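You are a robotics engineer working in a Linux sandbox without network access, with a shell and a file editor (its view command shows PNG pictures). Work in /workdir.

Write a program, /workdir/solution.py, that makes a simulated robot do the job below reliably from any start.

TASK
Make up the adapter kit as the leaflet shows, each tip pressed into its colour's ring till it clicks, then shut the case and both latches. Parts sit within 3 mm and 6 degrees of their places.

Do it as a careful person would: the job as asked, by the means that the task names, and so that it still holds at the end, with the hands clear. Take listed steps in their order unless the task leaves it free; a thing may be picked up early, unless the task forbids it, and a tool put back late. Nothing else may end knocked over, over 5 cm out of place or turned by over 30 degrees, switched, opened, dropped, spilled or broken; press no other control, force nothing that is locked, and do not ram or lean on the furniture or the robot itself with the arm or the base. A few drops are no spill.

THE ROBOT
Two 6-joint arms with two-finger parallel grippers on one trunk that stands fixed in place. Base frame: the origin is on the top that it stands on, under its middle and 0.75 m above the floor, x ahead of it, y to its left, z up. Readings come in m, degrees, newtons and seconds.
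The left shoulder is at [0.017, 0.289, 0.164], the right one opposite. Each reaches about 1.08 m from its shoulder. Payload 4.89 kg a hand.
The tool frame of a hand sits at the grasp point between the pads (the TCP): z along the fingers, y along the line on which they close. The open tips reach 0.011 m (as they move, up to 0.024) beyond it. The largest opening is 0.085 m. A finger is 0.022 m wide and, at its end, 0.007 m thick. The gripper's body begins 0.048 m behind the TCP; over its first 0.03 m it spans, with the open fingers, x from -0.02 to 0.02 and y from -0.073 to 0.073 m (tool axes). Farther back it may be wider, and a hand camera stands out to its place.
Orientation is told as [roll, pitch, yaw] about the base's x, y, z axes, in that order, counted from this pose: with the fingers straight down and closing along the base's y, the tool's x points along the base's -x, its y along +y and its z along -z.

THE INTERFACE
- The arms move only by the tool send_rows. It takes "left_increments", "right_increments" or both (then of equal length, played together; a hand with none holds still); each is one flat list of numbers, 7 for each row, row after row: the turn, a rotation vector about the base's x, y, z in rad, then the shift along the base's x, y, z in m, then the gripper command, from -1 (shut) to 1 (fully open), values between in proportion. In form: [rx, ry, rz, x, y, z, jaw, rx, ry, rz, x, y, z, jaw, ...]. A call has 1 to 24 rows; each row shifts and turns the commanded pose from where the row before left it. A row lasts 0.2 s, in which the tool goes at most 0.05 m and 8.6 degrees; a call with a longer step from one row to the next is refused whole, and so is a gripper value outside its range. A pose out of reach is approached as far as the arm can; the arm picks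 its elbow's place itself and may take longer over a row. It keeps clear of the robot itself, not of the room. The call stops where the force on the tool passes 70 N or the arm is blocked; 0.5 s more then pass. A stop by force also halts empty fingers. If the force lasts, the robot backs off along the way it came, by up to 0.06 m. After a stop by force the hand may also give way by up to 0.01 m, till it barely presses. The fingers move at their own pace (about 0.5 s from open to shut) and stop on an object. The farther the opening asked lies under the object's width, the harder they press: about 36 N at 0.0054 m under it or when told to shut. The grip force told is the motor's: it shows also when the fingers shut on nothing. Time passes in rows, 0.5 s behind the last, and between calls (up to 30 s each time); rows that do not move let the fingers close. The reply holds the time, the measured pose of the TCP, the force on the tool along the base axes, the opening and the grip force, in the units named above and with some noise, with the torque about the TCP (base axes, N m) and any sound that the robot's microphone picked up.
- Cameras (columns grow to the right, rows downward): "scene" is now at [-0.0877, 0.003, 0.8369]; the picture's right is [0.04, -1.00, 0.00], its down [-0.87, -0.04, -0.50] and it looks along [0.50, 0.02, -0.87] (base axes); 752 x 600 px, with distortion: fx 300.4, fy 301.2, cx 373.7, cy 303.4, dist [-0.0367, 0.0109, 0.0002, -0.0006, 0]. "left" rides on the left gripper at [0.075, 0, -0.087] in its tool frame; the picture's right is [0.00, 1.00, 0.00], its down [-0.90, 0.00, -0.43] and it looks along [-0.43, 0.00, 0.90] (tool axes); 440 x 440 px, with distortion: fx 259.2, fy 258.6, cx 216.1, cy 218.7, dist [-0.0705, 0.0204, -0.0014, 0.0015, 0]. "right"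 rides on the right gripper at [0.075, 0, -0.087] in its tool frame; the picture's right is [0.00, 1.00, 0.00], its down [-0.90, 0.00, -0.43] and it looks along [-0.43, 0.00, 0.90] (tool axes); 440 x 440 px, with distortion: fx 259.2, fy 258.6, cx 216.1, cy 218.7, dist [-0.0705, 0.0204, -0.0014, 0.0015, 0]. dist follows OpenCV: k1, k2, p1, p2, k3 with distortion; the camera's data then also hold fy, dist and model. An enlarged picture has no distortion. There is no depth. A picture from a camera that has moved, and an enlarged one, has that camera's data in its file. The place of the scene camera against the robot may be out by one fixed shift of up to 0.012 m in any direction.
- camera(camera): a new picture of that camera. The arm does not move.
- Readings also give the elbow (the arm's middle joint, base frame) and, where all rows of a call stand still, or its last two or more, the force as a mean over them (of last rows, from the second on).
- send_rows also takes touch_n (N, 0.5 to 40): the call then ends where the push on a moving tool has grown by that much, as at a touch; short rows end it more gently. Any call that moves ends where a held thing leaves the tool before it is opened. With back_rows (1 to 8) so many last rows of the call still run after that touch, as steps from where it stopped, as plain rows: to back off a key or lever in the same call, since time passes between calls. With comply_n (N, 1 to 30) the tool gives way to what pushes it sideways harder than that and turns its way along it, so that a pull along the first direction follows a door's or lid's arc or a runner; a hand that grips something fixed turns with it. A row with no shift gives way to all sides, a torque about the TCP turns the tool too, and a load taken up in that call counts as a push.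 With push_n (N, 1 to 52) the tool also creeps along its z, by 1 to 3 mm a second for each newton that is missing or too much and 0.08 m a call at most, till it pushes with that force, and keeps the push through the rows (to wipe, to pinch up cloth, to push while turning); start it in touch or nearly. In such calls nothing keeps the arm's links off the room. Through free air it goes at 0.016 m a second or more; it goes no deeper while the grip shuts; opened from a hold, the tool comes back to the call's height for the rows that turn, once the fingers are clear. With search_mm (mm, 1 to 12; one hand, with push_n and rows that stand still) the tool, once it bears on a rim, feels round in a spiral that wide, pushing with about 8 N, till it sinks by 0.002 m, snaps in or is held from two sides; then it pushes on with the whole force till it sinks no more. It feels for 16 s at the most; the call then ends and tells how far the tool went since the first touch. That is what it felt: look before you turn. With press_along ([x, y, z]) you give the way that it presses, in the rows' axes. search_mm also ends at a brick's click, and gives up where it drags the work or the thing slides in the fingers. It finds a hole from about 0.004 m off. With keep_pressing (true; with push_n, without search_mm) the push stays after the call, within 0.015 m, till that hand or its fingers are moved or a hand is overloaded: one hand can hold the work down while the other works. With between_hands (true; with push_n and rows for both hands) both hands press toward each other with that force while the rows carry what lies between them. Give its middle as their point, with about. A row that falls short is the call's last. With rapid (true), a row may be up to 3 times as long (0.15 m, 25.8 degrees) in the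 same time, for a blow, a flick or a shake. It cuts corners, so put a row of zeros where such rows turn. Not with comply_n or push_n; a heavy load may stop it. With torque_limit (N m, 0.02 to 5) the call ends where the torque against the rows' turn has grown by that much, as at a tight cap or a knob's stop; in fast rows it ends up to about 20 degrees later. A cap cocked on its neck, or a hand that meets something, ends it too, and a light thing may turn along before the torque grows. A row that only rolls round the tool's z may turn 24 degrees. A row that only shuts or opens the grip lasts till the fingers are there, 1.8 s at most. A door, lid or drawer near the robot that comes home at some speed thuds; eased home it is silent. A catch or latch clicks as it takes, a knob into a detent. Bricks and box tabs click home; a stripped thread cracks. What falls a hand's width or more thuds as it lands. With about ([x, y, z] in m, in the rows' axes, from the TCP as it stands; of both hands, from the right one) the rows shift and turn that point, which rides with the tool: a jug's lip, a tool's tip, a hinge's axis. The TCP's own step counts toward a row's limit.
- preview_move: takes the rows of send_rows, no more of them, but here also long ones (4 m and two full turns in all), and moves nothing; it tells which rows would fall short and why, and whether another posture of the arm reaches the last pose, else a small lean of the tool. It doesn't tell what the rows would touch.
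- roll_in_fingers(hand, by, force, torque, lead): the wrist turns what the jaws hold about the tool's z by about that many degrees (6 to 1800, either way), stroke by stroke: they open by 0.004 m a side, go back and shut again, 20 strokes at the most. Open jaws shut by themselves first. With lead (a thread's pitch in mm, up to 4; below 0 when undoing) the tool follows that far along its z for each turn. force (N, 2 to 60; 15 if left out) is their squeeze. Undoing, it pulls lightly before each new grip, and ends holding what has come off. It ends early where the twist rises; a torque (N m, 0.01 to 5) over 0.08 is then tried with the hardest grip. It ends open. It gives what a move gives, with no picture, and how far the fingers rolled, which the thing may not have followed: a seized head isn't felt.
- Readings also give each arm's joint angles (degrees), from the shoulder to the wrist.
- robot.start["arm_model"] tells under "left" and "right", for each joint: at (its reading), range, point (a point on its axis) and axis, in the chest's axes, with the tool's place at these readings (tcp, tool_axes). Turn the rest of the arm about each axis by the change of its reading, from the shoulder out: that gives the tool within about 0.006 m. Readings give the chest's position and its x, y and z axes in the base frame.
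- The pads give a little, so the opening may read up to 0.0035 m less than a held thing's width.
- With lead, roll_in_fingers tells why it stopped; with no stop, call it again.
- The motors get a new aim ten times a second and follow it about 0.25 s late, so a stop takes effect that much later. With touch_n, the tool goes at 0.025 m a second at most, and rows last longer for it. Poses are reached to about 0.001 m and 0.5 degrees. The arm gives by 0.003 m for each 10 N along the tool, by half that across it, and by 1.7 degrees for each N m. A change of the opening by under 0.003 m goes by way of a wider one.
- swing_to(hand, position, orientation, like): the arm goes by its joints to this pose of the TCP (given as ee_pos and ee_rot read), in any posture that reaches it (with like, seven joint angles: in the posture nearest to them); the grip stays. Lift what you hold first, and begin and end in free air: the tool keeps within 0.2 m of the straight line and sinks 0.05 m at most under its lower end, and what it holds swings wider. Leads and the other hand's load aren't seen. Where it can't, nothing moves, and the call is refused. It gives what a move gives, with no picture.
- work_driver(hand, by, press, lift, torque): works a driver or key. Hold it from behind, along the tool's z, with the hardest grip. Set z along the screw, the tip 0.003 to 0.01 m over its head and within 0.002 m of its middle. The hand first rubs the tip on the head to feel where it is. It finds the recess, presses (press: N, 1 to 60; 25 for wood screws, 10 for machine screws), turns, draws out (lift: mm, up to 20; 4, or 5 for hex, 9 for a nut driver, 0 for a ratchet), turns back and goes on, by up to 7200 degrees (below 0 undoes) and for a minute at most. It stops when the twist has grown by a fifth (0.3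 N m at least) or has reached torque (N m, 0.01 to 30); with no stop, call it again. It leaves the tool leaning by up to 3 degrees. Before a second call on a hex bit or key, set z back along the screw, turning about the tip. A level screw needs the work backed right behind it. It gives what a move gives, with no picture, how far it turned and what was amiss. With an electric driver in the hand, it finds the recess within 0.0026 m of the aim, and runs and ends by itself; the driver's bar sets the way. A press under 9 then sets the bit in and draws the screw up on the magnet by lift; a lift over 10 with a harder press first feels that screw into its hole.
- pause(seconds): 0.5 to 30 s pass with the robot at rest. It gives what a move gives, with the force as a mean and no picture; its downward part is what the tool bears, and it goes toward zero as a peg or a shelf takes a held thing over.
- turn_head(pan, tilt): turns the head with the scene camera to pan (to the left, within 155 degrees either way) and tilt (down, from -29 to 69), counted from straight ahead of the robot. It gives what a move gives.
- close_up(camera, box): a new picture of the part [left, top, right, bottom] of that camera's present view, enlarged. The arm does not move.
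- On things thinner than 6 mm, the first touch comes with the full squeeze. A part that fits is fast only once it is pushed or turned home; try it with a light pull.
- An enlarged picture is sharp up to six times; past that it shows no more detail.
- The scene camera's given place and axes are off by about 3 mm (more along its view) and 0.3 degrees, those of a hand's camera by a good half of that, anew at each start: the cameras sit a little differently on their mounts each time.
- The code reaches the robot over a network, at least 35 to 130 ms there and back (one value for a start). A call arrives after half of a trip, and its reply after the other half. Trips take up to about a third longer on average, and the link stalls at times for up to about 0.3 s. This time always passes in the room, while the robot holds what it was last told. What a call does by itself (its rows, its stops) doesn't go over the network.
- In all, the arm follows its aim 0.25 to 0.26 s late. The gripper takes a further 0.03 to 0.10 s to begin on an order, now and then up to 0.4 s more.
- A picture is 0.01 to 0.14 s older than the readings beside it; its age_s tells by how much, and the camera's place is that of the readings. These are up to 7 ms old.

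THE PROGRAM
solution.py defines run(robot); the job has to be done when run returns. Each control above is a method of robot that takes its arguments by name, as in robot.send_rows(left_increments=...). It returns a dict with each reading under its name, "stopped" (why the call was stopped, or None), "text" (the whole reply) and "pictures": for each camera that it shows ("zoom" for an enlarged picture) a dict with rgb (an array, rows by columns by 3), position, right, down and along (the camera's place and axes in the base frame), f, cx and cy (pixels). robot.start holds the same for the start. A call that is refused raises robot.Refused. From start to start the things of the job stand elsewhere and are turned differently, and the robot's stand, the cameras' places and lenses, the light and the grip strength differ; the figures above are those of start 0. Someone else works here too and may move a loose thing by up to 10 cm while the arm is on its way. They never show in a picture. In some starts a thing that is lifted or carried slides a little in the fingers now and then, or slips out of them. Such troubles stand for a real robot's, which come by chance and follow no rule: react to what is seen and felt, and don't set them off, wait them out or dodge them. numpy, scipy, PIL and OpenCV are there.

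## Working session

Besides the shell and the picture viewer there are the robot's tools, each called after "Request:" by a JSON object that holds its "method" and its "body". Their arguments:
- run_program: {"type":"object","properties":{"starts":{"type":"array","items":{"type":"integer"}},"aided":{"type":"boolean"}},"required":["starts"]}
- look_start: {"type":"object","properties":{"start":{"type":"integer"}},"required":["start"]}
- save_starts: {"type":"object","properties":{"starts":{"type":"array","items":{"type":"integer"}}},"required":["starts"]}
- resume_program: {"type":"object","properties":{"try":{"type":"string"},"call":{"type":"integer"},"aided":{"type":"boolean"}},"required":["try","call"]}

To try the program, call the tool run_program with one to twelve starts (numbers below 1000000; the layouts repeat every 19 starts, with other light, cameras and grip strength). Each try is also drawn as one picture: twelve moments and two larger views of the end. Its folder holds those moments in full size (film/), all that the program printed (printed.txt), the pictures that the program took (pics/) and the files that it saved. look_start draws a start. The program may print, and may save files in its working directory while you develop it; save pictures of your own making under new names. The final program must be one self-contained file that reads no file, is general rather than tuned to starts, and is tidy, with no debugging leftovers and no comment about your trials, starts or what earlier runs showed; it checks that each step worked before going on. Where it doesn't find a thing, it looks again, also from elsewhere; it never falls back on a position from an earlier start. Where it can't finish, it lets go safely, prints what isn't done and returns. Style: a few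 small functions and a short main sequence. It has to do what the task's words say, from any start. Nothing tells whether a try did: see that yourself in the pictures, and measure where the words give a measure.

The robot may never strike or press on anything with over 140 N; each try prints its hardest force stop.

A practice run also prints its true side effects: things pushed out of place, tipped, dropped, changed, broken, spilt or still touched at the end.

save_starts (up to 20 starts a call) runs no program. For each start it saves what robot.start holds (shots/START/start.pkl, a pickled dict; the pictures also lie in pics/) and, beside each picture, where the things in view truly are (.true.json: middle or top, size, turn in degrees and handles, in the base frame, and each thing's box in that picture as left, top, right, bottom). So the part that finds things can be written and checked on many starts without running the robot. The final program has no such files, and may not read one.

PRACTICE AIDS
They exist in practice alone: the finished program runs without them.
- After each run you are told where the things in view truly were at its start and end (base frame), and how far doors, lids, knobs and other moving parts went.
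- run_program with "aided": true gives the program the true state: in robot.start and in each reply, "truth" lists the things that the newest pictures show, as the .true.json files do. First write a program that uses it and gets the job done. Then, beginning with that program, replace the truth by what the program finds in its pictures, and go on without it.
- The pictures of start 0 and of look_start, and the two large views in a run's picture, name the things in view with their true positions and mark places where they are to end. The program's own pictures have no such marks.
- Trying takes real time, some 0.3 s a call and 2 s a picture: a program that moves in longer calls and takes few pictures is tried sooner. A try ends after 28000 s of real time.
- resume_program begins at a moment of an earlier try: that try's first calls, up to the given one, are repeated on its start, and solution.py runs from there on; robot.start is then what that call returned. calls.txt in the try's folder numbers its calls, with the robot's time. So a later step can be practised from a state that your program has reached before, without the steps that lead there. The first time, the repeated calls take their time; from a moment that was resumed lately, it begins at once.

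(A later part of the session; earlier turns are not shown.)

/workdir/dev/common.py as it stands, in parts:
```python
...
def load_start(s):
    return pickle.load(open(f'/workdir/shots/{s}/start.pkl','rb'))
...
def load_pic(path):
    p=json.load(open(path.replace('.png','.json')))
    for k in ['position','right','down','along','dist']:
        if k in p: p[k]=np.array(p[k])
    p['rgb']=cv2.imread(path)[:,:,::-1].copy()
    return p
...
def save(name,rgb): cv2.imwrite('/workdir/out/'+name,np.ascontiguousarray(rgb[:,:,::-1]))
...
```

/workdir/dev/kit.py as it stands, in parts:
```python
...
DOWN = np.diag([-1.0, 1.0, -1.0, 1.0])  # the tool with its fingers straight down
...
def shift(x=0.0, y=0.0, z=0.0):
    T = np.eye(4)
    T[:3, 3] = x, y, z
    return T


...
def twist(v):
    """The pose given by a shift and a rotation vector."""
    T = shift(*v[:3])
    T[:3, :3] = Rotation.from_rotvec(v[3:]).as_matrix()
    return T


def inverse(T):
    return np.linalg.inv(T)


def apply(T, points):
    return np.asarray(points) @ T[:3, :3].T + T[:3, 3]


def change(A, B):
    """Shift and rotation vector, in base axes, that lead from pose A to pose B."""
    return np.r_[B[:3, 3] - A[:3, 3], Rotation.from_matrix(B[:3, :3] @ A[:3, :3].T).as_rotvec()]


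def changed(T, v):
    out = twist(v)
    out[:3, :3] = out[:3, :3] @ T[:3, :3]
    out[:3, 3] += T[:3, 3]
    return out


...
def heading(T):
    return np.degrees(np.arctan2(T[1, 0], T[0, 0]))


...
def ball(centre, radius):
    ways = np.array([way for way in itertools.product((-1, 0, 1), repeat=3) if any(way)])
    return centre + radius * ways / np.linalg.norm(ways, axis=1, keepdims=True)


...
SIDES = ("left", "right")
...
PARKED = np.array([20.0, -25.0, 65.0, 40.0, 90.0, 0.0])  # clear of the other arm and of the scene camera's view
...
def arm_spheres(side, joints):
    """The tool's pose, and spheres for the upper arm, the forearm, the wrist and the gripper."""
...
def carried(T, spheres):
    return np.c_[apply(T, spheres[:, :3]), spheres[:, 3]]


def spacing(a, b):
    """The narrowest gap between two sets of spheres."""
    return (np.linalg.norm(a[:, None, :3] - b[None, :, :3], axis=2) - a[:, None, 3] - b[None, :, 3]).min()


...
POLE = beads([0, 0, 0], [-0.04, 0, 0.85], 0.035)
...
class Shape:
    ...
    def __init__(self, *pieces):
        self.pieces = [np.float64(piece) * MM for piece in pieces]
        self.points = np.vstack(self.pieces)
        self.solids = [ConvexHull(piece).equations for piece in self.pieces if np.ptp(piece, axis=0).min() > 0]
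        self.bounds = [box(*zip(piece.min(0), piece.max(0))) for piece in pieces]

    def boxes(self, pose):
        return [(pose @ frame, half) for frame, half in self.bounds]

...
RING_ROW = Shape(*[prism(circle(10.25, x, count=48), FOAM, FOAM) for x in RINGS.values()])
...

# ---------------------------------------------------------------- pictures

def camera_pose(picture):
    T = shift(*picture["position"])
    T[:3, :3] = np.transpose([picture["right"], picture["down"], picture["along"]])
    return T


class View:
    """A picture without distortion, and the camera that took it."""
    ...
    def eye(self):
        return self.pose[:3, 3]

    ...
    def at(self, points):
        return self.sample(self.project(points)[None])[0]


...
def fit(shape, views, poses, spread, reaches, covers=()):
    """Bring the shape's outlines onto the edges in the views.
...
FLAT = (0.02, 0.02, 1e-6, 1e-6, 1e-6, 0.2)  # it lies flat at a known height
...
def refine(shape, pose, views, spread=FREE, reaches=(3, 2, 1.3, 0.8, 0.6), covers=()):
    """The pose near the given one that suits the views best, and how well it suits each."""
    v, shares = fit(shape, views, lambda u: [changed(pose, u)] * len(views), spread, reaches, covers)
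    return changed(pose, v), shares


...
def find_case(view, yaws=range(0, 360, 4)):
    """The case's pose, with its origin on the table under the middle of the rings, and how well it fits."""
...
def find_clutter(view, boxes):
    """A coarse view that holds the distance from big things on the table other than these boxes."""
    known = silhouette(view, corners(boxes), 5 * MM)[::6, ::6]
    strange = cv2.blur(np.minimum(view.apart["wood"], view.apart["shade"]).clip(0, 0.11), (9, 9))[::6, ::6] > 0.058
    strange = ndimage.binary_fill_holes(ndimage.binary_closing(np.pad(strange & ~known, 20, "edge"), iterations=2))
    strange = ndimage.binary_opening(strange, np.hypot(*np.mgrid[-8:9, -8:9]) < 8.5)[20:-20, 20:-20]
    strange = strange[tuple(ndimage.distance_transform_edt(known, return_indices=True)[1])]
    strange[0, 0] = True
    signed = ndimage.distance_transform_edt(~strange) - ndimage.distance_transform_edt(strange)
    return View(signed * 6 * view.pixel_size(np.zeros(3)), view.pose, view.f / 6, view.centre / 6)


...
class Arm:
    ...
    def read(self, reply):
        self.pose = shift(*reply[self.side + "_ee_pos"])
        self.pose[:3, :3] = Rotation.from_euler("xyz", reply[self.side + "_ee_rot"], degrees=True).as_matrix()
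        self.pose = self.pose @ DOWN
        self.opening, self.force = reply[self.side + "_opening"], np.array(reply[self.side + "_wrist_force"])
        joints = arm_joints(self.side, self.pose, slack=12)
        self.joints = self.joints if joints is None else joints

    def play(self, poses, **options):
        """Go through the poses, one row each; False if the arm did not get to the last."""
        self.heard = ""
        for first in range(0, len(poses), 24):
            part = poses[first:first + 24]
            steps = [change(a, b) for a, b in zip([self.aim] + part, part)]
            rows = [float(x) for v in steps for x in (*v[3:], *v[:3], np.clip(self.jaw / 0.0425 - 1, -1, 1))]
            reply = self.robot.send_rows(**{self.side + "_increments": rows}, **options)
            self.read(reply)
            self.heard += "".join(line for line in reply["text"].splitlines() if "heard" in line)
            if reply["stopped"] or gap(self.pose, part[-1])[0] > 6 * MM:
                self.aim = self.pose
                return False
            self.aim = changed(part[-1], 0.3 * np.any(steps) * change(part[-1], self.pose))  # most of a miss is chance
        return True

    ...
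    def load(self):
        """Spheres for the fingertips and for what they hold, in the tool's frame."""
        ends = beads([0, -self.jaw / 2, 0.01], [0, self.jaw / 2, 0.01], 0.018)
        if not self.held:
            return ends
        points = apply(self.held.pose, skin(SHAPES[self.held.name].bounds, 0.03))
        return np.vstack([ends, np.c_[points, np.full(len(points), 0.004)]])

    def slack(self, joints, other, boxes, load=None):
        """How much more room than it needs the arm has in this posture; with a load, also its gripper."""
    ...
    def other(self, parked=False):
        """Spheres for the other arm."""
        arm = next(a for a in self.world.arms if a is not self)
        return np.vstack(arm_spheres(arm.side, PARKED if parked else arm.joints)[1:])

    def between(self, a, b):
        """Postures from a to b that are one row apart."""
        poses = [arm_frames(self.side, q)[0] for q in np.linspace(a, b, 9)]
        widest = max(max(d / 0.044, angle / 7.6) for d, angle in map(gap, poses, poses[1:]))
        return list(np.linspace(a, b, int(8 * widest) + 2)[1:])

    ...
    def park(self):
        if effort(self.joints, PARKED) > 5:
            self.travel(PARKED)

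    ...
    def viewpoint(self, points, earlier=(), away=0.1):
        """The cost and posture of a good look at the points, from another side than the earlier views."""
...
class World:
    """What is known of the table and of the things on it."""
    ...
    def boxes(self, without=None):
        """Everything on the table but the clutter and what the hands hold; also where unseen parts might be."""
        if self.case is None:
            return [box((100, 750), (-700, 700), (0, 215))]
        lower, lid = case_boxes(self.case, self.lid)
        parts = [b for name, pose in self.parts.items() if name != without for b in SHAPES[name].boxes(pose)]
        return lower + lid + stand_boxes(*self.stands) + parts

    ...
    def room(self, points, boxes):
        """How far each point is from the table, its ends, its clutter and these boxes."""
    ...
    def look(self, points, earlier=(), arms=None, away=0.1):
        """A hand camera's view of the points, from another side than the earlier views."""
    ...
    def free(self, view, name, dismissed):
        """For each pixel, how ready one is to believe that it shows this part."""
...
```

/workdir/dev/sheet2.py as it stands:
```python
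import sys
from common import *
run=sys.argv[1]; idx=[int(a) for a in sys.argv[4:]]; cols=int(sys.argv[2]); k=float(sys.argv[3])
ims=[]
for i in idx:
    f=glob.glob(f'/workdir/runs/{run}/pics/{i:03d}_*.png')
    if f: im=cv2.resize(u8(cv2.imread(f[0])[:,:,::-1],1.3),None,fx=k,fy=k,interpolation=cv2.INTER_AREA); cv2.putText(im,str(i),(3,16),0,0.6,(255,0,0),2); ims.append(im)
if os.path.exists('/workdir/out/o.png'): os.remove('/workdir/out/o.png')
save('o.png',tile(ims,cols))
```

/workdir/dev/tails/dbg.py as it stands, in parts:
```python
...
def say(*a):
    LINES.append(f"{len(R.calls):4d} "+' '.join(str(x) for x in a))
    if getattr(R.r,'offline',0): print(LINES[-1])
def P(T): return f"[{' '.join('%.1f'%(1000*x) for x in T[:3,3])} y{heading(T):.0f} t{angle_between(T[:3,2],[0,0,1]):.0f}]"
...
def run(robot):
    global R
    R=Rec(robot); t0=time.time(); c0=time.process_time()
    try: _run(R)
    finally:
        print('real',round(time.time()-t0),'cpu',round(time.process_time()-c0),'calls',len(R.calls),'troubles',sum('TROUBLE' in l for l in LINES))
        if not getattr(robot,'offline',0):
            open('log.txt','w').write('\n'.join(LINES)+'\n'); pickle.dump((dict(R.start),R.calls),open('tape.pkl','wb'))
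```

Request:
{"method": "run_program", "body": {"starts": [0,9,4], "aided": true}}

```text
start 0: the program ran to its end; ended at 782 s after 285 calls; force stops 0; side effects: none; picture: runs/024_start0/film.png
truly, at the start (base frame, m): kit case middle [0.31, 0.126, 0.011], turned -92.0 degrees; white power brick middle [0.346, 0.375, 0.019], turned -89.0 degrees; tied white lead middle [0.277, 0.371, 0.016], turned -92.0 degrees; slant pin mains head middle [0.161, 0.124, 0.019], turned 11.0 degrees; flat pin mains head middle [0.198, -0.065, 0.025], turned -91.0 degrees; three pin mains head middle [0.351, -0.313, 0.037], turned 65.0 degrees; white barrel tip middle [0.381, -0.402, 0.006], turned 62.0 degrees; yellow barrel tip middle [0.154, 0.025, 0.017], turned -30.0 degrees; red barrel tip middle [0.398, -0.195, 0.017], turned -25.0 degrees; pink barrel tip middle [0.158, -0.177, 0.017], turned -16.0 degrees; purple barrel tip middle [0.26, -0.2, 0.023], turned -90.0 degrees; blue barrel tip middle [0.398, -0.074, 0.017], turned -140.0 degrees; teal barrel tip middle [0.306, -0.325, 0.017], turned 171.0 degrees; green barrel tip middle [0.409, -0.333, 0.017], turned -110.0 degrees; black barrel tip middle [0.149, 0.056, 0.006], turned 99.0 degrees; kit case lid middle [0.476, 0.121, 0.109], turned to 108.0 degrees (shut 0.0, open 108.0)
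truly, at the end (base frame, m): kit case middle [0.31, 0.126, 0.011], turned -92.0 degrees; white power brick middle [0.346, 0.375, 0.019], turned -89.0 degrees; tied white lead middle [0.277, 0.371, 0.016], turned -92.0 degrees; black car plug middle [0.231, 0.48, 0.012], turned 11.0 degrees; slant pin mains head middle [0.161, 0.124, 0.019], turned 11.0 degrees; round pin mains head middle [0.178, -0.338, 0.033], turned -46.0 degrees; flat pin mains head middle [0.198, -0.065, 0.025], turned -91.0 degrees; three pin mains head middle [0.351, -0.313, 0.037], turned 65.0 degrees; yellow barrel tip middle [0.154, 0.025, 0.017], turned -30.0 degrees; orange barrel tip middle [0.184, -0.381, 0.017], turned -48.0 degrees; pink barrel tip middle [0.158, -0.177, 0.017], turned -16.0 degrees; purple barrel tip middle [0.26, -0.2, 0.023], turned -90.0 degrees; teal barrel tip middle [0.306, -0.325, 0.017], turned 171.0 degrees; black barrel tip middle [0.149, 0.056, 0.006], turned 99.0 degrees; right orange latch middle [0.194, 0.049, 0.014], turned to 80.0 degrees (shut 0.0, open 80.0); left orange latch middle [0.198, 0.209, 0.014], turned to 80.0 degrees (shut 0.0, open 80.0)
truly, parts that move: kit case lid turns from 0 (shut) to 108 (open) degrees: 108 at the start, 108 to 108 on the way, 108 at the end; right orange latch turns from 0 (shut) to 80 (open) degrees: 80 at the start, 80 to 80 on the way, 80 at the end; left orange latch turns from 0 (shut) to 80 (open) degrees: 80 at the start, 80 to 80 on the way, 80 at the end
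0 t0]) 
 253 spot (_,US,..) -> (0.15,[276.1 -188.5 19.0 y60 t0]) 
 253 spot (_,AU,..) -> (0.15,[276.1 -188.5 19.0 y60 t0]) 
 253 spot (_,yellow,..) -> (0.137,[74.2 -218.6 19.0 y0 t0]) 
 255 spot (_,US,..) -> (0.157,[451.7 -237.1 19.0 y30 t0]) 
 255 spot (_,AU,..) -> (0.157,[451.7 -237.1 19.0 y30 t0]) 
 255 spot (_,yellow,..) -> (0.047,[304.9 -338.1 19.0 y120 t0]) 
 257 spot (_,US,..) -> (0.218,[454.0 -224.0 19.0 y60 t0]) 
 257 spot (_,AU,..) -> (0.218,[454.0 -224.0 19.0 y60 t0]) 
 257 spot (_,yellow,..) -> (0.005,[383.5 -122.8 19.0 y120 t0]) 
 259 spot (_,US,..) -> (0.0,[86.9 -270.1 19.0 y0 t0]) 
 259 spot (_,AU,..) -> (0.0,[86.9 -270.1 19.0 y0 t0]) 
 259 spot (_,yellow,..) -> (0.124,[119.1 -208.2 19.0 y60 t0]) 
 261 spot (_,US,..) -> (0.0,[225.4 -238.0 19.0 y0 t0]) 
 261 spot (_,AU,..) -> (0.0,[225.4 -238.0 19.0 y0 t0]) 
 261 spot (_,yellow,..) -> (0.018,[260.6 -120.3 19.0 y60 t0]) 
 263 spot (_,US,..) -> (0.185,[264.9 -1.4 19.0 y0 t0]) 
 263 spot (_,AU,..) -> (0.185,[264.9 -1.4 19.0 y0 t0]) 
 263 spot (_,yellow,..) -> (0.011,[374.9 -90.4 19.0 y0 t0]) 
 265 spot (_,US,..) -> (0.737,[198.2 -67.3 19.0 y0 t0]) 
 269 recognise ((EU,UK,US,AU),(_,_),[198.2 -67.3 19.0 y0 t0],..) -> ((0.814,US,[197.7 -68.9 18.0 y89 t31],(0.02,0.02,0.02,0.4,0.4,0.4)),0.139) 3s
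 269 inspect (_,US,[198.2 -67.3 19.0 y0 t0]) -> (0.814,US,[197.7 -68.9 18.0 y89 t31],(0.02,0.02,0.02,0.4,0.4,0.4)) 4s
 269 spot (_,AU,..) -> (0.171,[236.2 4.7 19.0 y0 t0]) 
 269 spot (_,yellow,..) -> (0.151,[155.4 11.7 19.0 y90 t0]) 
 271 spot (_,AU,..) -> (0.134,[311.0 6.1 19.0 y60 t0]) 
 271 spot (_,yellow,..) -> (0.006,[303.6 -20.7 19.0 y150 t0]) 
 273 spot (_,AU,..) -> (0.207,[147.5 103.3 19.0 y60 t0]) 
 273 spot (_,yellow,..) -> (0.665,[154.3 24.3 19.0 y90 t0]) 
 277 recognise ((yellow),(_,_),[154.3 24.3 19.0 y90 t0],..) -> ((0.579,yellow,[153.8 24.5 21.5 y6 t0],(0.02,0.02,0.0,0.0,0.0,0.2)),0.049) 
 279 recognise ((yellow),(_,_,_),[153.8 24.5 21.5 y6 t0],..) -> ((0.62,yellow,[153.8 24.3 21.5 y1 t0],(0.02,0.02,0.0,0.0,0.0,0.2)),0.124) 
 279 inspect (_,yellow,[154.3 24.3 19.0 y90 t0]) -> (0.62,yellow,[153.8 24.3 21.5 y1 t0],(0.02,0.02,0.0,0.0,0.0,0.2)) 4s
 281 spot (_,AU,..) -> (0.697,[161.7 124.1 19.0 y0 t0]) 
 285 recognise ((EU,UK,US,AU),(_,_),[161.7 124.1 19.0 y0 t0],..) -> ((0.823,AU,[160.7 123.6 10.2 y11 t0],(0.02,0.02,0.0,0.0,0.0,0.2)),0.154) 3s
 285 inspect (_,AU,[161.7 124.1 19.0 y0 t0]) -> (0.823,AU,[160.7 123.6 10.2 y11 t0],(0.02,0.02,0.0,0.0,0.0,0.2)) 3s
real 1255 cpu 352 calls 285 troubles 0

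start 9: the program ran to its end; ended at 317 s after 113 calls; force stops 0; side effects: none; picture: runs/024_start9/film.png
truly, at the start (base frame, m): kit case middle [0.275, 0.067, 0.011], turned 165.0 degrees; white power brick middle [0.425, 0.309, 0.019], turned -88.0 degrees; tied white lead middle [0.356, 0.304, 0.016], turned -91.0 degrees; black car plug middle [0.27, 0.336, 0.016], turned 93.0 degrees; slant pin mains head middle [0.451, -0.211, 0.028], turned -69.0 degrees; round pin mains head middle [0.383, -0.178, 0.041], turned -90.0 degrees; flat pin mains head middle [0.307, -0.409, 0.018], turned 131.0 degrees; three pin mains head middle [0.395, -0.391, 0.021], turned -154.0 degrees; white barrel tip middle [0.454, -0.375, 0.006], turned 179.0 degrees; yellow barrel tip middle [0.43, -0.443, 0.017], turned -159.0 degrees; orange barrel tip middle [0.425, -0.106, 0.017], turned 118.0 degrees; red barrel tip middle [0.465, -0.054, 0.017], turned 119.0 degrees; purple barrel tip middle [0.21, -0.22, 0.017], turned -146.0 degrees; blue barrel tip middle [0.201, -0.19, 0.017], turned -77.0 degrees; teal barrel tip middle [0.205, -0.27, 0.017], turned -123.0 degrees; green barrel tip middle [0.395, -0.11, 0.006], turned 176.0 degrees
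truly, at the end (base frame, m): kit case middle [0.275, 0.067, 0.011], turned 165.0 degrees; white power brick middle [0.425, 0.309, 0.019], turned -88.0 degrees; tied white lead middle [0.356, 0.304, 0.016], turned -91.0 degrees; black car plug middle [0.27, 0.336, 0.016], turned 93.0 degrees; slant pin mains head middle [0.451, -0.211, 0.028], turned -69.0 degrees; round pin mains head middle [0.383, -0.178, 0.041], turned -90.0 degrees; flat pin mains head middle [0.307, -0.409, 0.018], turned 131.0 degrees; three pin mains head middle [0.395, -0.391, 0.021], turned -154.0 degrees; white barrel tip middle [0.454, -0.375, 0.006], turned 179.0 degrees; yellow barrel tip middle [0.43, -0.443, 0.017], turned -159.0 degrees; orange barrel tip middle [0.425, -0.106, 0.017], turned 118.0 degrees; red barrel tip middle [0.465, -0.054, 0.017], turned 119.0 degrees; pink barrel tip middle [0.21, -0.304, 0.017], turned 131.0 degrees; purple barrel tip middle [0.21, -0.22, 0.017], turned -146.0 degrees; blue barrel tip middle [0.201, -0.19, 0.017], turned -77.0 degrees; teal barrel tip middle [0.205, -0.27, 0.017], turned -123.0 degrees
9.0 y0 t0]) -> None 20s
  82 spot (_,AU,..) -> (0.469,[310.8 239.1 19.0 y0 t0]) 
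  86 recognise ((EU,UK,US,AU),(_,_),[310.8 239.1 19.0 y0 t0],..) -> ((0.187,UK,[310.2 235.6 17.4 y1 t14],(0.02,0.02,0.02,0.4,0.4,0.4)),0.053) 
  88 recognise ((EU,UK,US,AU),(_,_,_),[310.8 239.1 19.0 y0 t0],..) -> ((0.085,EU,[313.6 245.0 14.2 y1 t0],(0.02,0.02,0.0,0.0,0.0,0.2)),0.005) 3s
  88 inspect (_,AU,[310.8 239.1 19.0 y0 t0]) -> None 6s
  88 spot (_,AU,..) -> (0.533,[268.8 237.1 19.0 y0 t0]) 
  92 recognise ((EU,UK,US,AU),(_,_),[268.8 237.1 19.0 y0 t0],..) -> ((0.182,EU,[294.3 242.7 10.2 y1 t0],(0.02,0.02,0.0,0.0,0.0,0.2)),0.019) 4s
  94 recognise ((EU,UK,US,AU),(_,_,_),[268.8 237.1 19.0 y0 t0],..) -> ((0.182,UK,[277.5 235.0 11.3 y0 t8],(0.02,0.02,0.02,0.4,0.4,0.4)),0.03) 8s
  94 inspect (_,AU,[268.8 237.1 19.0 y0 t0]) -> None 12s
  94 spot (_,AU,..) -> (0.543,[304.8 281.1 19.0 y0 t0]) 
  98 recognise ((EU,UK,US,AU),(_,_),[304.8 281.1 19.0 y0 t0],..) -> ((0.102,EU,[310.4 260.8 25.0 y146 t90],(0.02,0.02,0.0,0.0,0.0,0.2)),0.015) 4s
 100 recognise ((EU,UK,US,AU),(_,_,_),[304.8 281.1 19.0 y0 t0],..) -> ((0.087,EU,[313.8 267.6 27.2 y102 t90],(0.02,0.02,0.0,0.0,0.0,0.2)),0.008) 9s
 100 inspect (_,AU,[304.8 281.1 19.0 y0 t0]) -> None 13s
 100 spot (_,car plug,..) -> (0.876,[270.5 330.1 16.0 y90 t0]) 
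 104 recognise ((car plug),(_,_),[270.5 330.1 16.0 y90 t0],..) -> ((0.653,car plug,[270.4 336.5 13.9 y92 t1],(0.02,0.02,0.02,0.4,0.4,0.4)),0.518) 
 104 inspect (_,car plug,[270.5 330.1 16.0 y90 t0]) -> (0.653,car plug,[270.4 336.5 13.9 y92 t1],(0.02,0.02,0.02,0.4,0.4,0.4)) 
 104 spot (_,pink,..) -> (0.899,[210.8 -304.4 19.0 y150 t0]) 
 109 recognise ((pink),(_,_),[210.8 -304.4 19.0 y150 t0],..) -> ((0.546,pink,[210.4 -304.3 21.1 y6 t2],(0.02,0.02,0.02,0.4,0.4,0.4)),0.196) 
 109 inspect (_,pink,[210.8 -304.4 19.0 y150 t0]) -> (0.546,pink,[210.4 -304.3 21.1 y6 t2],(0.02,0.02,0.02,0.4,0.4,0.4)) 
 109 spot (_,red,..) -> (0.862,[465.8 -53.9 19.0 y0 t0]) 
 113 recognise ((red),(_,_),[465.8 -53.9 19.0 y0 t0],..) -> ((0.641,red,[464.8 -53.7 21.5 y1 t0],(0.02,0.02,0.0,0.0,0.0,0.2)),0.211) 
 113 inspect (_,red,[465.8 -53.9 19.0 y0 t0]) -> (0.641,red,[464.8 -53.7 21.5 y1 t0],(0.02,0.02,0.0,0.0,0.0,0.2)) 
 113 spot (_,orange,..) -> (0.172,[505.8 482.1 19.0 y90 t0]) 
 113 spot (_,yellow,..) -> (0.801,[432.6 -446.3 19.0 y150 t0]) 
 113 inspect (_,yellow,[432.6 -446.3 19.0 y150 t0]) TROUBLE no clear way for the right arm
TROUBLE no clear way for the right arm
real 516 cpu 140 calls 113 troubles 1

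start 4: the program ran to its end; ended at 161 s after 78 calls; force stops 0; side effects: none; picture: runs/024_start4/film.png
truly, at the start (base frame, m): kit case middle [0.355, 0.05, 0.011], turned -90.0 degrees; white power brick middle [0.396, 0.325, 0.019], turned -89.0 degrees; tied white lead middle [0.479, 0.278, 0.012], turned -89.0 degrees; black car plug middle [0.199, 0.407, 0.012], turned 109.0 degrees; slant pin mains head middle [0.324, -0.311, 0.035], turned 83.0 degrees; round pin mains head middle [0.38, -0.108, 0.029], turned 96.0 degrees; flat pin mains head middle [0.202, -0.181, 0.025], turned -178.0 degrees; three pin mains head middle [0.401, -0.393, 0.028], turned 139.0 degrees; white barrel tip middle [0.211, -0.101, 0.006], turned -71.0 degrees; orange barrel tip middle [0.46, -0.192, 0.017], turned 65.0 degrees; red barrel tip middle [0.455, -0.155, 0.017], turned 178.0 degrees; pink barrel tip middle [0.459, -0.356, 0.017], turned 24.0 degrees; purple barrel tip middle [0.308, -0.116, 0.006], turned 0.0 degrees; blue barrel tip middle [0.256, -0.406, 0.017], turned -140.0 degrees; teal barrel tip middle [0.295, -0.44, 0.017], turned -39.0 degrees; green barrel tip middle [0.207, 0.121, 0.017], turned 89.0 degrees
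truly, at the end (base frame, m): kit case middle [0.355, 0.05, 0.011], turned -90.0 degrees; white power brick middle [0.396, 0.325, 0.019], turned -89.0 degrees; tied white lead middle [0.479, 0.278, 0.012], turned -89.0 degrees; black car plug middle [0.199, 0.407, 0.012], turned 109.0 degrees; slant pin mains head middle [0.324, -0.311, 0.035], turned 83.0 degrees; round pin mains head middle [0.38, -0.108, 0.029], turned 96.0 degrees; flat pin mains head middle [0.202, -0.181, 0.025], turned -178.0 degrees; three pin mains head middle [0.401, -0.393, 0.028], turned 139.0 degrees; white barrel tip middle [0.211, -0.101, 0.006], turned -71.0 degrees; yellow barrel tip middle [0.203, -0.301, 0.006], turned 92.0 degrees; orange barrel tip middle [0.46, -0.192, 0.017], turned 65.0 degrees; red barrel tip middle [0.455, -0.155, 0.017], turned 178.0 degrees; purple barrel tip middle [0.308, -0.116, 0.006], turned 0.0 degrees; blue barrel tip middle [0.256, -0.406, 0.017], turned -140.0 degrees; teal barrel tip middle [0.295, -0.44, 0.017], turned -39.0 degrees; green barrel tip middle [0.207, 0.121, 0.017], turned 89.0 degrees
UK,..) -> (0.725,[329.6 -313.9 19.0 y0 t0]) 
  49 recognise ((EU,UK,US,AU),(_,_),[329.6 -313.9 19.0 y0 t0],..) -> ((0.705,AU,[324.0 -310.9 26.2 y83 t0],(0.02,0.02,0.0,0.0,0.0,0.2)),0.17) 
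  49 inspect (_,UK,[329.6 -313.9 19.0 y0 t0]) -> (0.705,AU,[324.0 -310.9 26.2 y83 t0],(0.02,0.02,0.0,0.0,0.0,0.2)) 
  49 spot (_,UK,..) -> (0.662,[397.4 -386.5 19.0 y30 t0]) 
  53 recognise ((EU,UK,US,AU),(_,_),[397.4 -386.5 19.0 y30 t0],..) -> ((0.736,UK,[400.9 -388.6 18.6 y139 t20],(0.02,0.02,0.02,0.4,0.4,0.4)),0.29) 
  53 inspect (_,UK,[397.4 -386.5 19.0 y30 t0]) -> (0.736,UK,[400.9 -388.6 18.6 y139 t20],(0.02,0.02,0.02,0.4,0.4,0.4)) 
  53 spot (_,car plug,..) -> (0.824,[203.0 403.2 16.0 y110 t0]) 
  58 recognise ((car plug),(_,_),[203.0 403.2 16.0 y110 t0],..) -> ((0.761,car plug,[198.6 407.2 11.5 y109 t0],(0.02,0.02,0.0,0.0,0.0,0.2)),0.49) 
  58 inspect (_,car plug,[203.0 403.2 16.0 y110 t0]) -> (0.761,car plug,[198.6 407.2 11.5 y109 t0],(0.02,0.02,0.0,0.0,0.0,0.2)) 
  58 spot (_,pink,..) -> (0.859,[460.9 -357.3 19.0 y150 t0]) 
  66 recognise ((pink),(_,_),[460.9 -357.3 19.0 y150 t0],..) -> ((0.538,pink,[458.6 -356.1 21.5 y6 t0],(0.02,0.02,0.0,0.0,0.0,0.2)),0.192) 
  66 inspect (_,pink,[460.9 -357.3 19.0 y150 t0]) -> (0.538,pink,[458.6 -356.1 21.5 y6 t0],(0.02,0.02,0.0,0.0,0.0,0.2)) 3s
  66 spot (_,red,..) -> (0.853,[456.5 -155.0 19.0 y150 t0]) 
  70 recognise ((red),(_,_),[456.5 -155.0 19.0 y150 t0],..) -> ((0.65,red,[454.7 -155.1 21.5 y150 t0],(0.02,0.02,0.0,0.0,0.0,0.2)),0.214) 
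  70 inspect (_,red,[456.5 -155.0 19.0 y150 t0]) -> (0.65,red,[454.7 -155.1 21.5 y150 t0],(0.02,0.02,0.0,0.0,0.0,0.2)) 
  70 spot (_,orange,..) -> (0.776,[462.2 -193.0 19.0 y150 t0]) 
  74 recognise ((orange),(_,_),[462.2 -193.0 19.0 y150 t0],..) -> ((0.58,orange,[459.9 -191.7 21.5 y4 t0],(0.02,0.02,0.0,0.0,0.0,0.2)),0.185) 
  74 inspect (_,orange,[462.2 -193.0 19.0 y150 t0]) -> (0.58,orange,[459.9 -191.7 21.5 y4 t0],(0.02,0.02,0.0,0.0,0.0,0.2)) 
  74 spot (_,yellow,..) -> (0.957,[194.6 -295.9 19.0 y0 t0]) 
  78 recognise ((yellow),(_,_),[194.6 -295.9 19.0 y0 t0],..) -> ((0.629,yellow,[198.0 -301.0 6.0 y7 t90],(0.02,0.02,0.0,0.0,0.0,0.2)),0.283) 
  78 inspect (_,yellow,[194.6 -295.9 19.0 y0 t0]) -> (0.629,yellow,[198.0 -301.0 6.0 y7 t90],(0.02,0.02,0.0,0.0,0.0,0.2)) 
  78 spot (_,white,..) -> (0.526,[485.4 -447.9 19.0 y90 t0]) 
  78 inspect (_,white,[485.4 -447.9 19.0 y90 t0]) TROUBLE no clear way for the right arm
TROUBLE no clear way for the right arm
real 248 cpu 39 calls 78 troubles 1
```

```bash
cd /workdir/dev; sed -i "s/getattr(R.r,'offline',0)/type(R.r).__name__=='Fake'/; s/not getattr(robot,'offline',0)/type(robot).__name__!='Fake'/" tails/dbg.py; sed -i 's/return .(.+.,..join(str(show(y)) for y in x)+.). if len(x)<7 else/return "("+",".join(str(show(y)) for y in x)+")" if len(x)<5 else/' tails/dbg.py; grep -E "inspect" ../runs/024_start0/printed.txt | sed 's/,(0.02.*))/)/' | cut -c1-130 | head -50; grep -E "inspect" ../runs/024_start9/printed.txt | sed 's/,(0.02.*))/)/' | cut -c1-130 | head -14;  env | grep -i thread
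```

```text
  28 inspect (_,lead,[275.2 372.2 22.0 y90 t0]) -> (0.55,lead,[276.6 370.7 16.0 y88 t0]) 
  35 inspect (_,brick,[344.6 375.2 30.0 y90 t0]) -> (0.76,brick,[345.6 374.6 19.1 y91 t0]) 6s
  42 inspect (_,UK,[176.6 -330.6 19.0 y30 t0]) -> (0.767,EU,[177.9 -332.7 19.8 y-46 t23]) 
  46 inspect (_,UK,[355.6 -315.4 19.0 y60 t0]) -> (0.765,UK,[350.4 -313.5 26.9 y65 t0]) 3s
  51 inspect (_,car plug,[227.3 477.8 16.0 y10 t0]) -> (0.728,car plug,[230.8 478.9 11.5 y11 t0]) 
  56 inspect (_,pink,[160.1 -177.9 19.0 y150 t0]) -> (0.548,pink,[157.8 -177.2 21.5 y143 t0]) 
  60 inspect (_,red,[400.6 -195.5 19.0 y150 t0]) -> (0.548,red,[397.2 -195.1 21.5 y10 t0]) 
  64 inspect (_,orange,[185.3 -382.2 19.0 y120 t0]) -> (0.619,orange,[184.0 -381.4 21.5 y113 t0]) 
  72 inspect (_,yellow,[346.9 564.4 19.0 y30 t0]) -> None 5s
  78 inspect (_,yellow,[323.0 553.6 19.0 y0 t0]) -> None 4s
  84 inspect (_,yellow,[298.2 555.2 19.0 y150 t0]) -> None 5s
  90 inspect (_,white,[382.0 -399.6 19.0 y150 t0]) -> (0.626,white,[385.1 -404.8 5.9 y-138 t90]) 
  99 inspect (_,black,[182.0 446.1 19.0 y30 t0]) -> (0.455,black,[211.0 464.6 14.1 y17 t90]) 13s
 104 inspect (_,green,[412.3 -335.1 19.0 y150 t0]) -> (0.679,green,[408.2 -333.1 21.5 y5 t0]) 
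 108 inspect (_,teal,[308.9 -326.2 19.0 y150 t0]) -> (0.667,teal,[305.3 -325.7 21.5 y152 t0]) 
 112 inspect (_,blue,[402.0 -75.4 19.0 y0 t0]) -> (0.665,blue,[397.8 -74.5 21.5 y0 t0]) 
 116 inspect (_,purple,[264.8 -202.6 19.0 y150 t0]) -> (0.556,purple,[259.7 -200.1 27.5 y5 t0]) 
 125 inspect (_,US,[298.0 304.6 19.0 y0 t0]) -> None 14s
 131 inspect (_,US,[370.0 304.6 19.0 y0 t0]) -> None 23s
 137 inspect (_,US,[196.0 304.6 19.0 y0 t0]) -> None 13s
 143 inspect (_,AU,[298.0 304.6 19.0 y0 t0]) -> None 13s
 149 inspect (_,AU,[370.0 304.6 19.0 y0 t0]) -> None 18s
 156 inspect (_,AU,[196.0 304.6 19.0 y0 t0]) -> None 13s
 164 inspect (_,yellow,[346.9 564.4 19.0 y30 t0]) -> None 6s
 170 inspect (_,yellow,[323.0 553.6 19.0 y0 t0]) -> None 5s
 176 inspect (_,yellow,[298.2 555.2 19.0 y150 t0]) -> None 5s
 185 inspect (_,US,[120.6 -504.9 19.0 y0 t0]) -> None 4s
 189 inspect (_,US,[161.5 -514.9 19.0 y60 t0]) -> None 
 195 inspect (_,US,[199.1 -545.8 19.0 y60 t0]) -> None 25s
 201 inspect (_,AU,[120.6 -504.9 19.0 y0 t0]) -> None 5s
 205 inspect (_,AU,[161.5 -514.9 19.0 y60 t0]) -> None 
 211 inspect (_,AU,[199.1 -545.8 19.0 y60 t0]) -> None 32s
 222 inspect (_,US,[459.2 -517.3 19.0 y0 t0]) -> None 27s
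 229 inspect (_,US,[457.0 -371.3 19.0 y60 t0]) -> None 16s
 235 inspect (_,US,[417.2 -513.3 19.0 y0 t0]) -> None 23s
 241 inspect (_,AU,[459.2 -517.3 19.0 y0 t0]) -> None 13s
 245 inspect (_,AU,[457.0 -371.3 19.0 y60 t0]) -> None 
 251 inspect (_,AU,[417.2 -513.3 19.0 y0 t0]) -> None 14s
 269 inspect (_,US,[198.2 -67.3 19.0 y0 t0]) -> (0.814,US,[197.7 -68.9 18.0 y89 t31]) 4s
 279 inspect (_,yellow,[154.3 24.3 19.0 y90 t0]) -> (0.62,yellow,[153.8 24.3 21.5 y1 t0]) 4s
 285 inspect (_,AU,[161.7 124.1 19.0 y0 t0]) -> (0.823,AU,[160.7 123.6 10.2 y11 t0]) 3s
  28 inspect (_,lead,[355.6 304.7 22.0 y90 t0]) -> (0.583,lead,[355.6 303.8 16.0 y89 t0]) 
  38 inspect (_,brick,[424.8 309.8 30.0 y90 t0]) -> None 21s
  44 inspect (_,brick,[298.8 271.8 30.0 y90 t0]) -> None 8s
  50 inspect (_,brick,[334.5 357.8 30.0 y0 t0]) -> None 7s
  55 inspect (_,UK,[303.0 -405.1 19.0 y30 t0]) -> (0.746,US,[306.8 -408.9 9.2 y131 t0]) 
  63 inspect (_,UK,[390.7 -389.1 19.0 y30 t0]) -> (0.653,UK,[394.5 -390.4 9.3 y-154 t1]) 5s
  70 inspect (_,EU,[310.8 239.1 19.0 y0 t0]) -> None 18s
  76 inspect (_,EU,[268.8 237.1 19.0 y0 t0]) -> None 9s
  82 inspect (_,EU,[304.8 281.1 19.0 y0 t0]) -> None 20s
  88 inspect (_,AU,[310.8 239.1 19.0 y0 t0]) -> None 6s
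  94 inspect (_,AU,[268.8 237.1 19.0 y0 t0]) -> None 12s
 100 inspect (_,AU,[304.8 281.1 19.0 y0 t0]) -> None 13s
 104 inspect (_,car plug,[270.5 330.1 16.0 y90 t0]) -> (0.653,car plug,[270.4 336.5 13.9 y92 t1]) 
 109 inspect (_,pink,[210.8 -304.4 19.0 y150 t0]) -> (0.546,pink,[210.4 -304.3 21.1 y6 t2]) 
```

```bash
cd /workdir/dev; grep -E "brick" ../runs/024_start9/printed.txt | sed 's/,(0.02.*))/)/' | cut -c1-150 | head -6; ls ../runs/024_start9/pics/*zoom.png | sed -n '7,19p' | xargs -n1 basename | tr '\n' ' '; python3 sheet2.py 024_start9 6 0.7 $(ls ../runs/024_start9/pics/*zoom.png | sed -n '7,18p' | xargs -n1 basename | cut -c1-3 | sed 's/^0*//')
```

```text
  28 spot (_,brick,..) -> (0.974,[424.8 309.8 30.0 y90 t0]) 
  32 recognise ((brick),(_,_),[424.8 309.8 30.0 y90 t0],..) -> ((0.6,brick,[427.0 304.6 30.4 y92 t93]),0.206) 
  34 recognise ((brick),(_,_,_),[427.0 304.6 30.4 y92 t93],..) -> ((0.436,brick,[428.6 303.9 29.0 y91 t90]),0.118) 5s
  36 recognise ((brick),(_,_,_,_),[428.6 303.9 29.0 y91 t90],..) -> ((0.48,brick,[431.3 307.3 23.0 y91 t90]),0.051) 6s
  38 recognise ((brick),(_,_,_,_,_),[431.3 307.3 23.0 y91 t90],..) -> ((0.397,brick,[431.3 309.0 23.0 y91 t90]),0.096) 8s
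  38 inspect (_,brick,[424.8 309.8 30.0 y90 t0]) -> None 21s
015_zoom.png 017_zoom.png 019_zoom.png 023_zoom.png 026_zoom.png 028_zoom.png 031_zoom.png 033_zoom.png 036_zoom.png 039_zoom.png 041_zoom.png 044_zoom.png 047_zoom.png 
```

View /workdir/out/o.png

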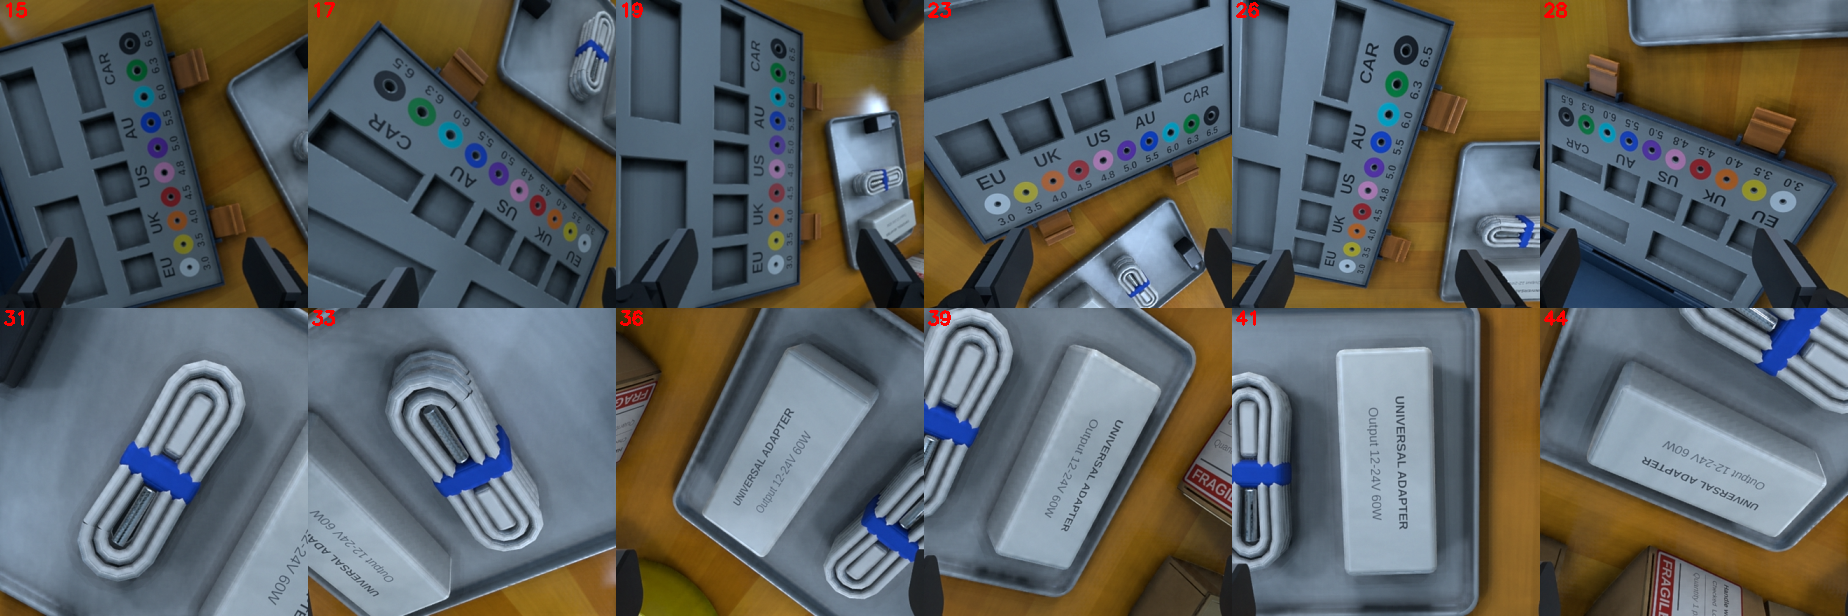

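```bash
cd /workdir/dev; cat > /tmp/t4.py <<'E'
import sys; sys.path.insert(0,'/workdir/dev')
from common import *
from kit import *
np.set_printoptions(suppress=True,linewidth=150)
run='024_start9'; S=load_start(9)
W=pickle.load(open(f'/workdir/runs/{run}/world.pkl','rb'))
for side,idx,k in (('left',(15,17,19),1),('right',(23,26,28),2)):
    off=np.array(S['pictures'][side]['position'])-S[side+'_ee_pos']-Rot.from_euler('xyz',S[side+'_ee_rot'],degrees=True).apply([-0.075,0,0.087])
    print(side,'off',off*1000, np.array(load_pic(f'/workdir/runs/{run}/pics/00{k}_{side}.png')['position'])-S['pictures'][side]['position'])
    vs=[]
    for i in idx:
        p=load_pic(f'/workdir/runs/{run}/pics/{i:03d}_zoom.png'); vs.append(View(p['rgb'],shift(*-off)@camera_pose(p),p['f'],(p['cx']-.5,p['cy']-.5)))
    start,_=find_case(vs[0],heading(W['case'])+np.arange(-4,5,2))
    def poses(v): return [w.pose@inverse(w.pose@twist(v[6:]))@changed(start,v[:6]) for w in vs]
    for sp in (0.003,0.001):
      v,sh=fit(RING_ROW,vs,poses,FLAT+(sp,)*3+(0.005,)*3,(6,4,3,2,1.3,1,0.8)); print(np.round(sh,2),(v[6:9]*1000).round(1),np.degrees(v[9:]).round(2),(apply(changed(start,v[:6]),[0,.062,0])*1000).round(1))
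    for w,P in zip(vs,poses(v)):
        Q,s=refine(RING_ROW,P,[w],(0.02,0.02,0.02,1e-6,1e-6,.2),(2,1.3,1,.8)); print('   ',(change(P,Q)[:3]*1000).round(2),np.round(s,2), w.pose[:3,2].round(2))
C=pickle.load(open('cal.pkl','rb'))[9]
for side in('left','right'): v=change(np.eye(4),C[side]); print(side,(v[:3]*1000).round(1),np.degrees(v[3:]).round(2),(apply(C['case_'+side],[0,.062,0])*1000).round(1))
E
python3 /tmp/t4.py
```

```text
left off [ 0.8  0.1 -1.5] [-0.0001  0.0001  0.0002]
[0.82 0.84 0.8 ] [ 0.3 -0.9 -2. ] [0.09 0.08 0.03] [274.6  67.1  -0. ]
[0.81 0.83 0.81] [ 0.1 -0.4 -1.6] [0.2  0.11 0.02] [274.7  67.   -0. ]
    [-0.16  0.15 -0.42] [0.85] [ 0.08 -0.05 -1.  ]
    [ 0.13  0.04 -0.33] [0.85] [ 0.52  0.13 -0.84]
    [ 0.12  0.03 -0.12] [0.82] [ 0.15  0.52 -0.84]
right off [-0.34827089  0.84815643 -0.66883536] [0.0001 0.     0.0001]
[0.83 0.85 0.84] [-2.8 -1.6 -1.7] [ 0.08 -0.07  0.  ] [274.9  66.9   0. ]
[0.81 0.83 0.83] [-1.5 -0.8 -1.4] [ 0.27 -0.34  0.02] [274.8  67.   -0. ]
    [ 0.01  0.11 -0.38] [0.82] [-0.08  0.54 -0.84]
    [ 0.05  0.16 -0.57] [0.87] [ 0.43  0.01 -0.9 ]
    [-0.04 -0.21 -0.14] [0.85] [-0.34 -0.43 -0.84]
left [ 0.5 -0.5 -1.7] [ 0.13 -0.02 -0.01] [274.7  66.9  -0. ]
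right [-2.4 -2.  -1.6] [ 0.05 -0.13  0.01] [274.9  67.1  -0. ]
```

```bash
cd /workdir/dev; cat > mock.py <<'E'
from common import *
import kit
from kit import *
class Mock:
    def __init__(s,start):
        s.start=load_start(start); s.T={}; s.jaw={}; s.rows=0
        for a in SIDES:
            T=shift(*s.start[a+'_ee_pos']); T[:3,:3]=Rot.from_euler('xyz',s.start[a+'_ee_rot'],degrees=True).as_matrix(); s.T[a]=T@DOWN; s.jaw[a]=0.085
    def camera(s,camera): return s.start
    def send_rows(s,**k):
        r=dict(stopped=None,text='')
        for a in SIDES:
            for row in np.reshape(k.get(a+'_increments',[]),(-1,7)):
                assert np.linalg.norm(row[:3])<np.radians(8.6) and np.linalg.norm(row[3:6])<0.05,row
                s.T[a]=changed(s.T[a],np.r_[row[3:6],row[:3]]); s.jaw[a]=(row[6]+1)*0.0425; s.rows+=1
            r[a+'_ee_pos']=s.T[a][:3,3]; r[a+'_ee_rot']=Rot.from_matrix((s.T[a]@DOWN)[:3,:3]).as_euler('xyz',degrees=True); r[a+'_opening']=s.jaw[a]; r[a+'_wrist_force']=[0,0,0]
        return r
def world(run,start=None):
    start=int(run.split('start')[1]) if start is None else start
    D=pickle.load(open(glob.glob(f'/workdir/runs/{run}/**/world.pkl',recursive=True)[0],'rb')); R=Mock(start%19); w=World(R); w.robot=R
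    for a in w.arms: a.park(); a.shoot=lambda pts,a=a: View(np.zeros((4,4,3)),a.pose@a.lens,1,(0,0))
    w.case,w.parts,w.stands,w.clutter=D['case'],D['parts'],D['stands'],View(*D['clutter'])
    return w
E
cat > /tmp/t5.py <<'E'
import sys; sys.path.insert(0,'/workdir/dev')
from mock import *
np.set_printoptions(suppress=True,linewidth=150,precision=3)
w=world('024_start9'); a=w.arms[1]
print('parked',a.slack(PARKED,a.other(),w.boxes(),a.load()))
vs=[]
for k in range(2): vs.append(w.look(ball(w.parts['red'][:3,3],0.035),vs)); print([x.joints for x in w.arms])
c,q=a.viewpoint(ball(np.array([0.4326,-0.4463,0.019]),0.035)); print(c,q)
ar=(a.other(),w.boxes(),a.load())
print([round(a.slack(x,*ar),3) for x in a.between(a.joints,q)]); print([round(a.slack(x,*ar),3) for x in a.between(a.joints,PARKED)]); print([round(a.slack(x,*ar),3) for x in a.between(PARKED,q)])
E
python3 /tmp/t5.py | sed 's/np.float64//g'
```

```text
parked 0.1399918531396485
[array([ 20., -25.,  65.,  40.,  90.,  -0.]), array([ 50.593,  29.174,  96.614, 108.216, 128.783, -63.179])]
[array([ 20., -25.,  65.,  40.,  90.,  -0.]), array([ 37.751,   1.224, 123.823, 142.763, 103.259, -54.324])]
49.35644855045937 [ 10.109   6.527 132.839 130.385 131.204 -76.509]
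[(-0.02), (-0.036), (-0.039), (-0.028), (-0.021), (-0.012), (-0.007), (-0.001), (0.003)]
[(0.011), (0.006), (0.003), (0.003), (0.008), (0.018), (0.044), (0.068), (0.098), (0.124), (0.147), (0.145), (0.144), (0.143), (0.141), (0.14)]
[(0.138), (0.137), (0.135), (0.134), (0.132), (0.114), (0.088), (0.061), (0.035), (0.01), (0.0), (-0.018), (-0.024), (-0.031), (-0.03), (-0.026), (-0.02), (-0.01), (0.003)]
```

```bash
cd /workdir/dev; cat >> /tmp/t5.py <<'E'
def parts(a,j):
    T,upper,fore,wrist,gr=arm_spheres(a.side,j); hand=np.vstack([wrist,gr]); free=np.vstack([fore,hand,carried(T,a.load())]); ev=np.vstack([upper,fore,hand]); r=w.room(free[:,:3],ar[1])-free[:,3]
    return np.round([spacing(hand,upper)-.05,spacing(ev,POLE)-.015,r.min()-.015],3),free[r.argmin()],w.clutter.at(free[r.argmin()][None,:3])
for x in a.between(a.joints,q)[::2]: print(parts(a,x))
for x in a.between(PARKED,q)[10::2]: print(parts(a,x))
save('o.png',u8(np.dstack([w.clutter.rgb>0]*3),255))
E
python3 /tmp/t5.py | tail -10
```

```text
(array([ 0.174,  0.186, -0.02 ]), array([ 0.384, -0.092,  0.131,  0.018]), array([0.031], dtype=float32))
(array([ 0.166,  0.177, -0.039]), array([ 0.368, -0.148,  0.178,  0.022]), array([0.001], dtype=float32))
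(array([ 0.158,  0.171, -0.021]), array([ 0.487, -0.209,  0.188,  0.022]), array([-0.135], dtype=float32))
(array([ 0.149,  0.166, -0.007]), array([ 0.492, -0.272,  0.165,  0.022]), array([-0.109], dtype=float32))
(array([0.139, 0.165, 0.003]), array([ 0.488, -0.333,  0.145,  0.022]), array([-0.074], dtype=float32))
(array([0.232, 0.165, 0.   ]), array([ 0.493, -0.306,  0.306,  0.018]), array([-0.013], dtype=float32))
(array([ 0.217,  0.165, -0.024]), array([ 0.514, -0.309,  0.276,  0.022]), array([-0.032], dtype=float32))
(array([ 0.196,  0.165, -0.03 ]), array([ 0.52 , -0.302,  0.255,  0.022]), array([-0.059], dtype=float32))
(array([ 0.17 ,  0.165, -0.02 ]), array([ 0.509, -0.316,  0.197,  0.022]), array([-0.079], dtype=float32))
(array([0.139, 0.165, 0.003]), array([ 0.488, -0.333,  0.145,  0.022]), array([-0.074], dtype=float32))
```

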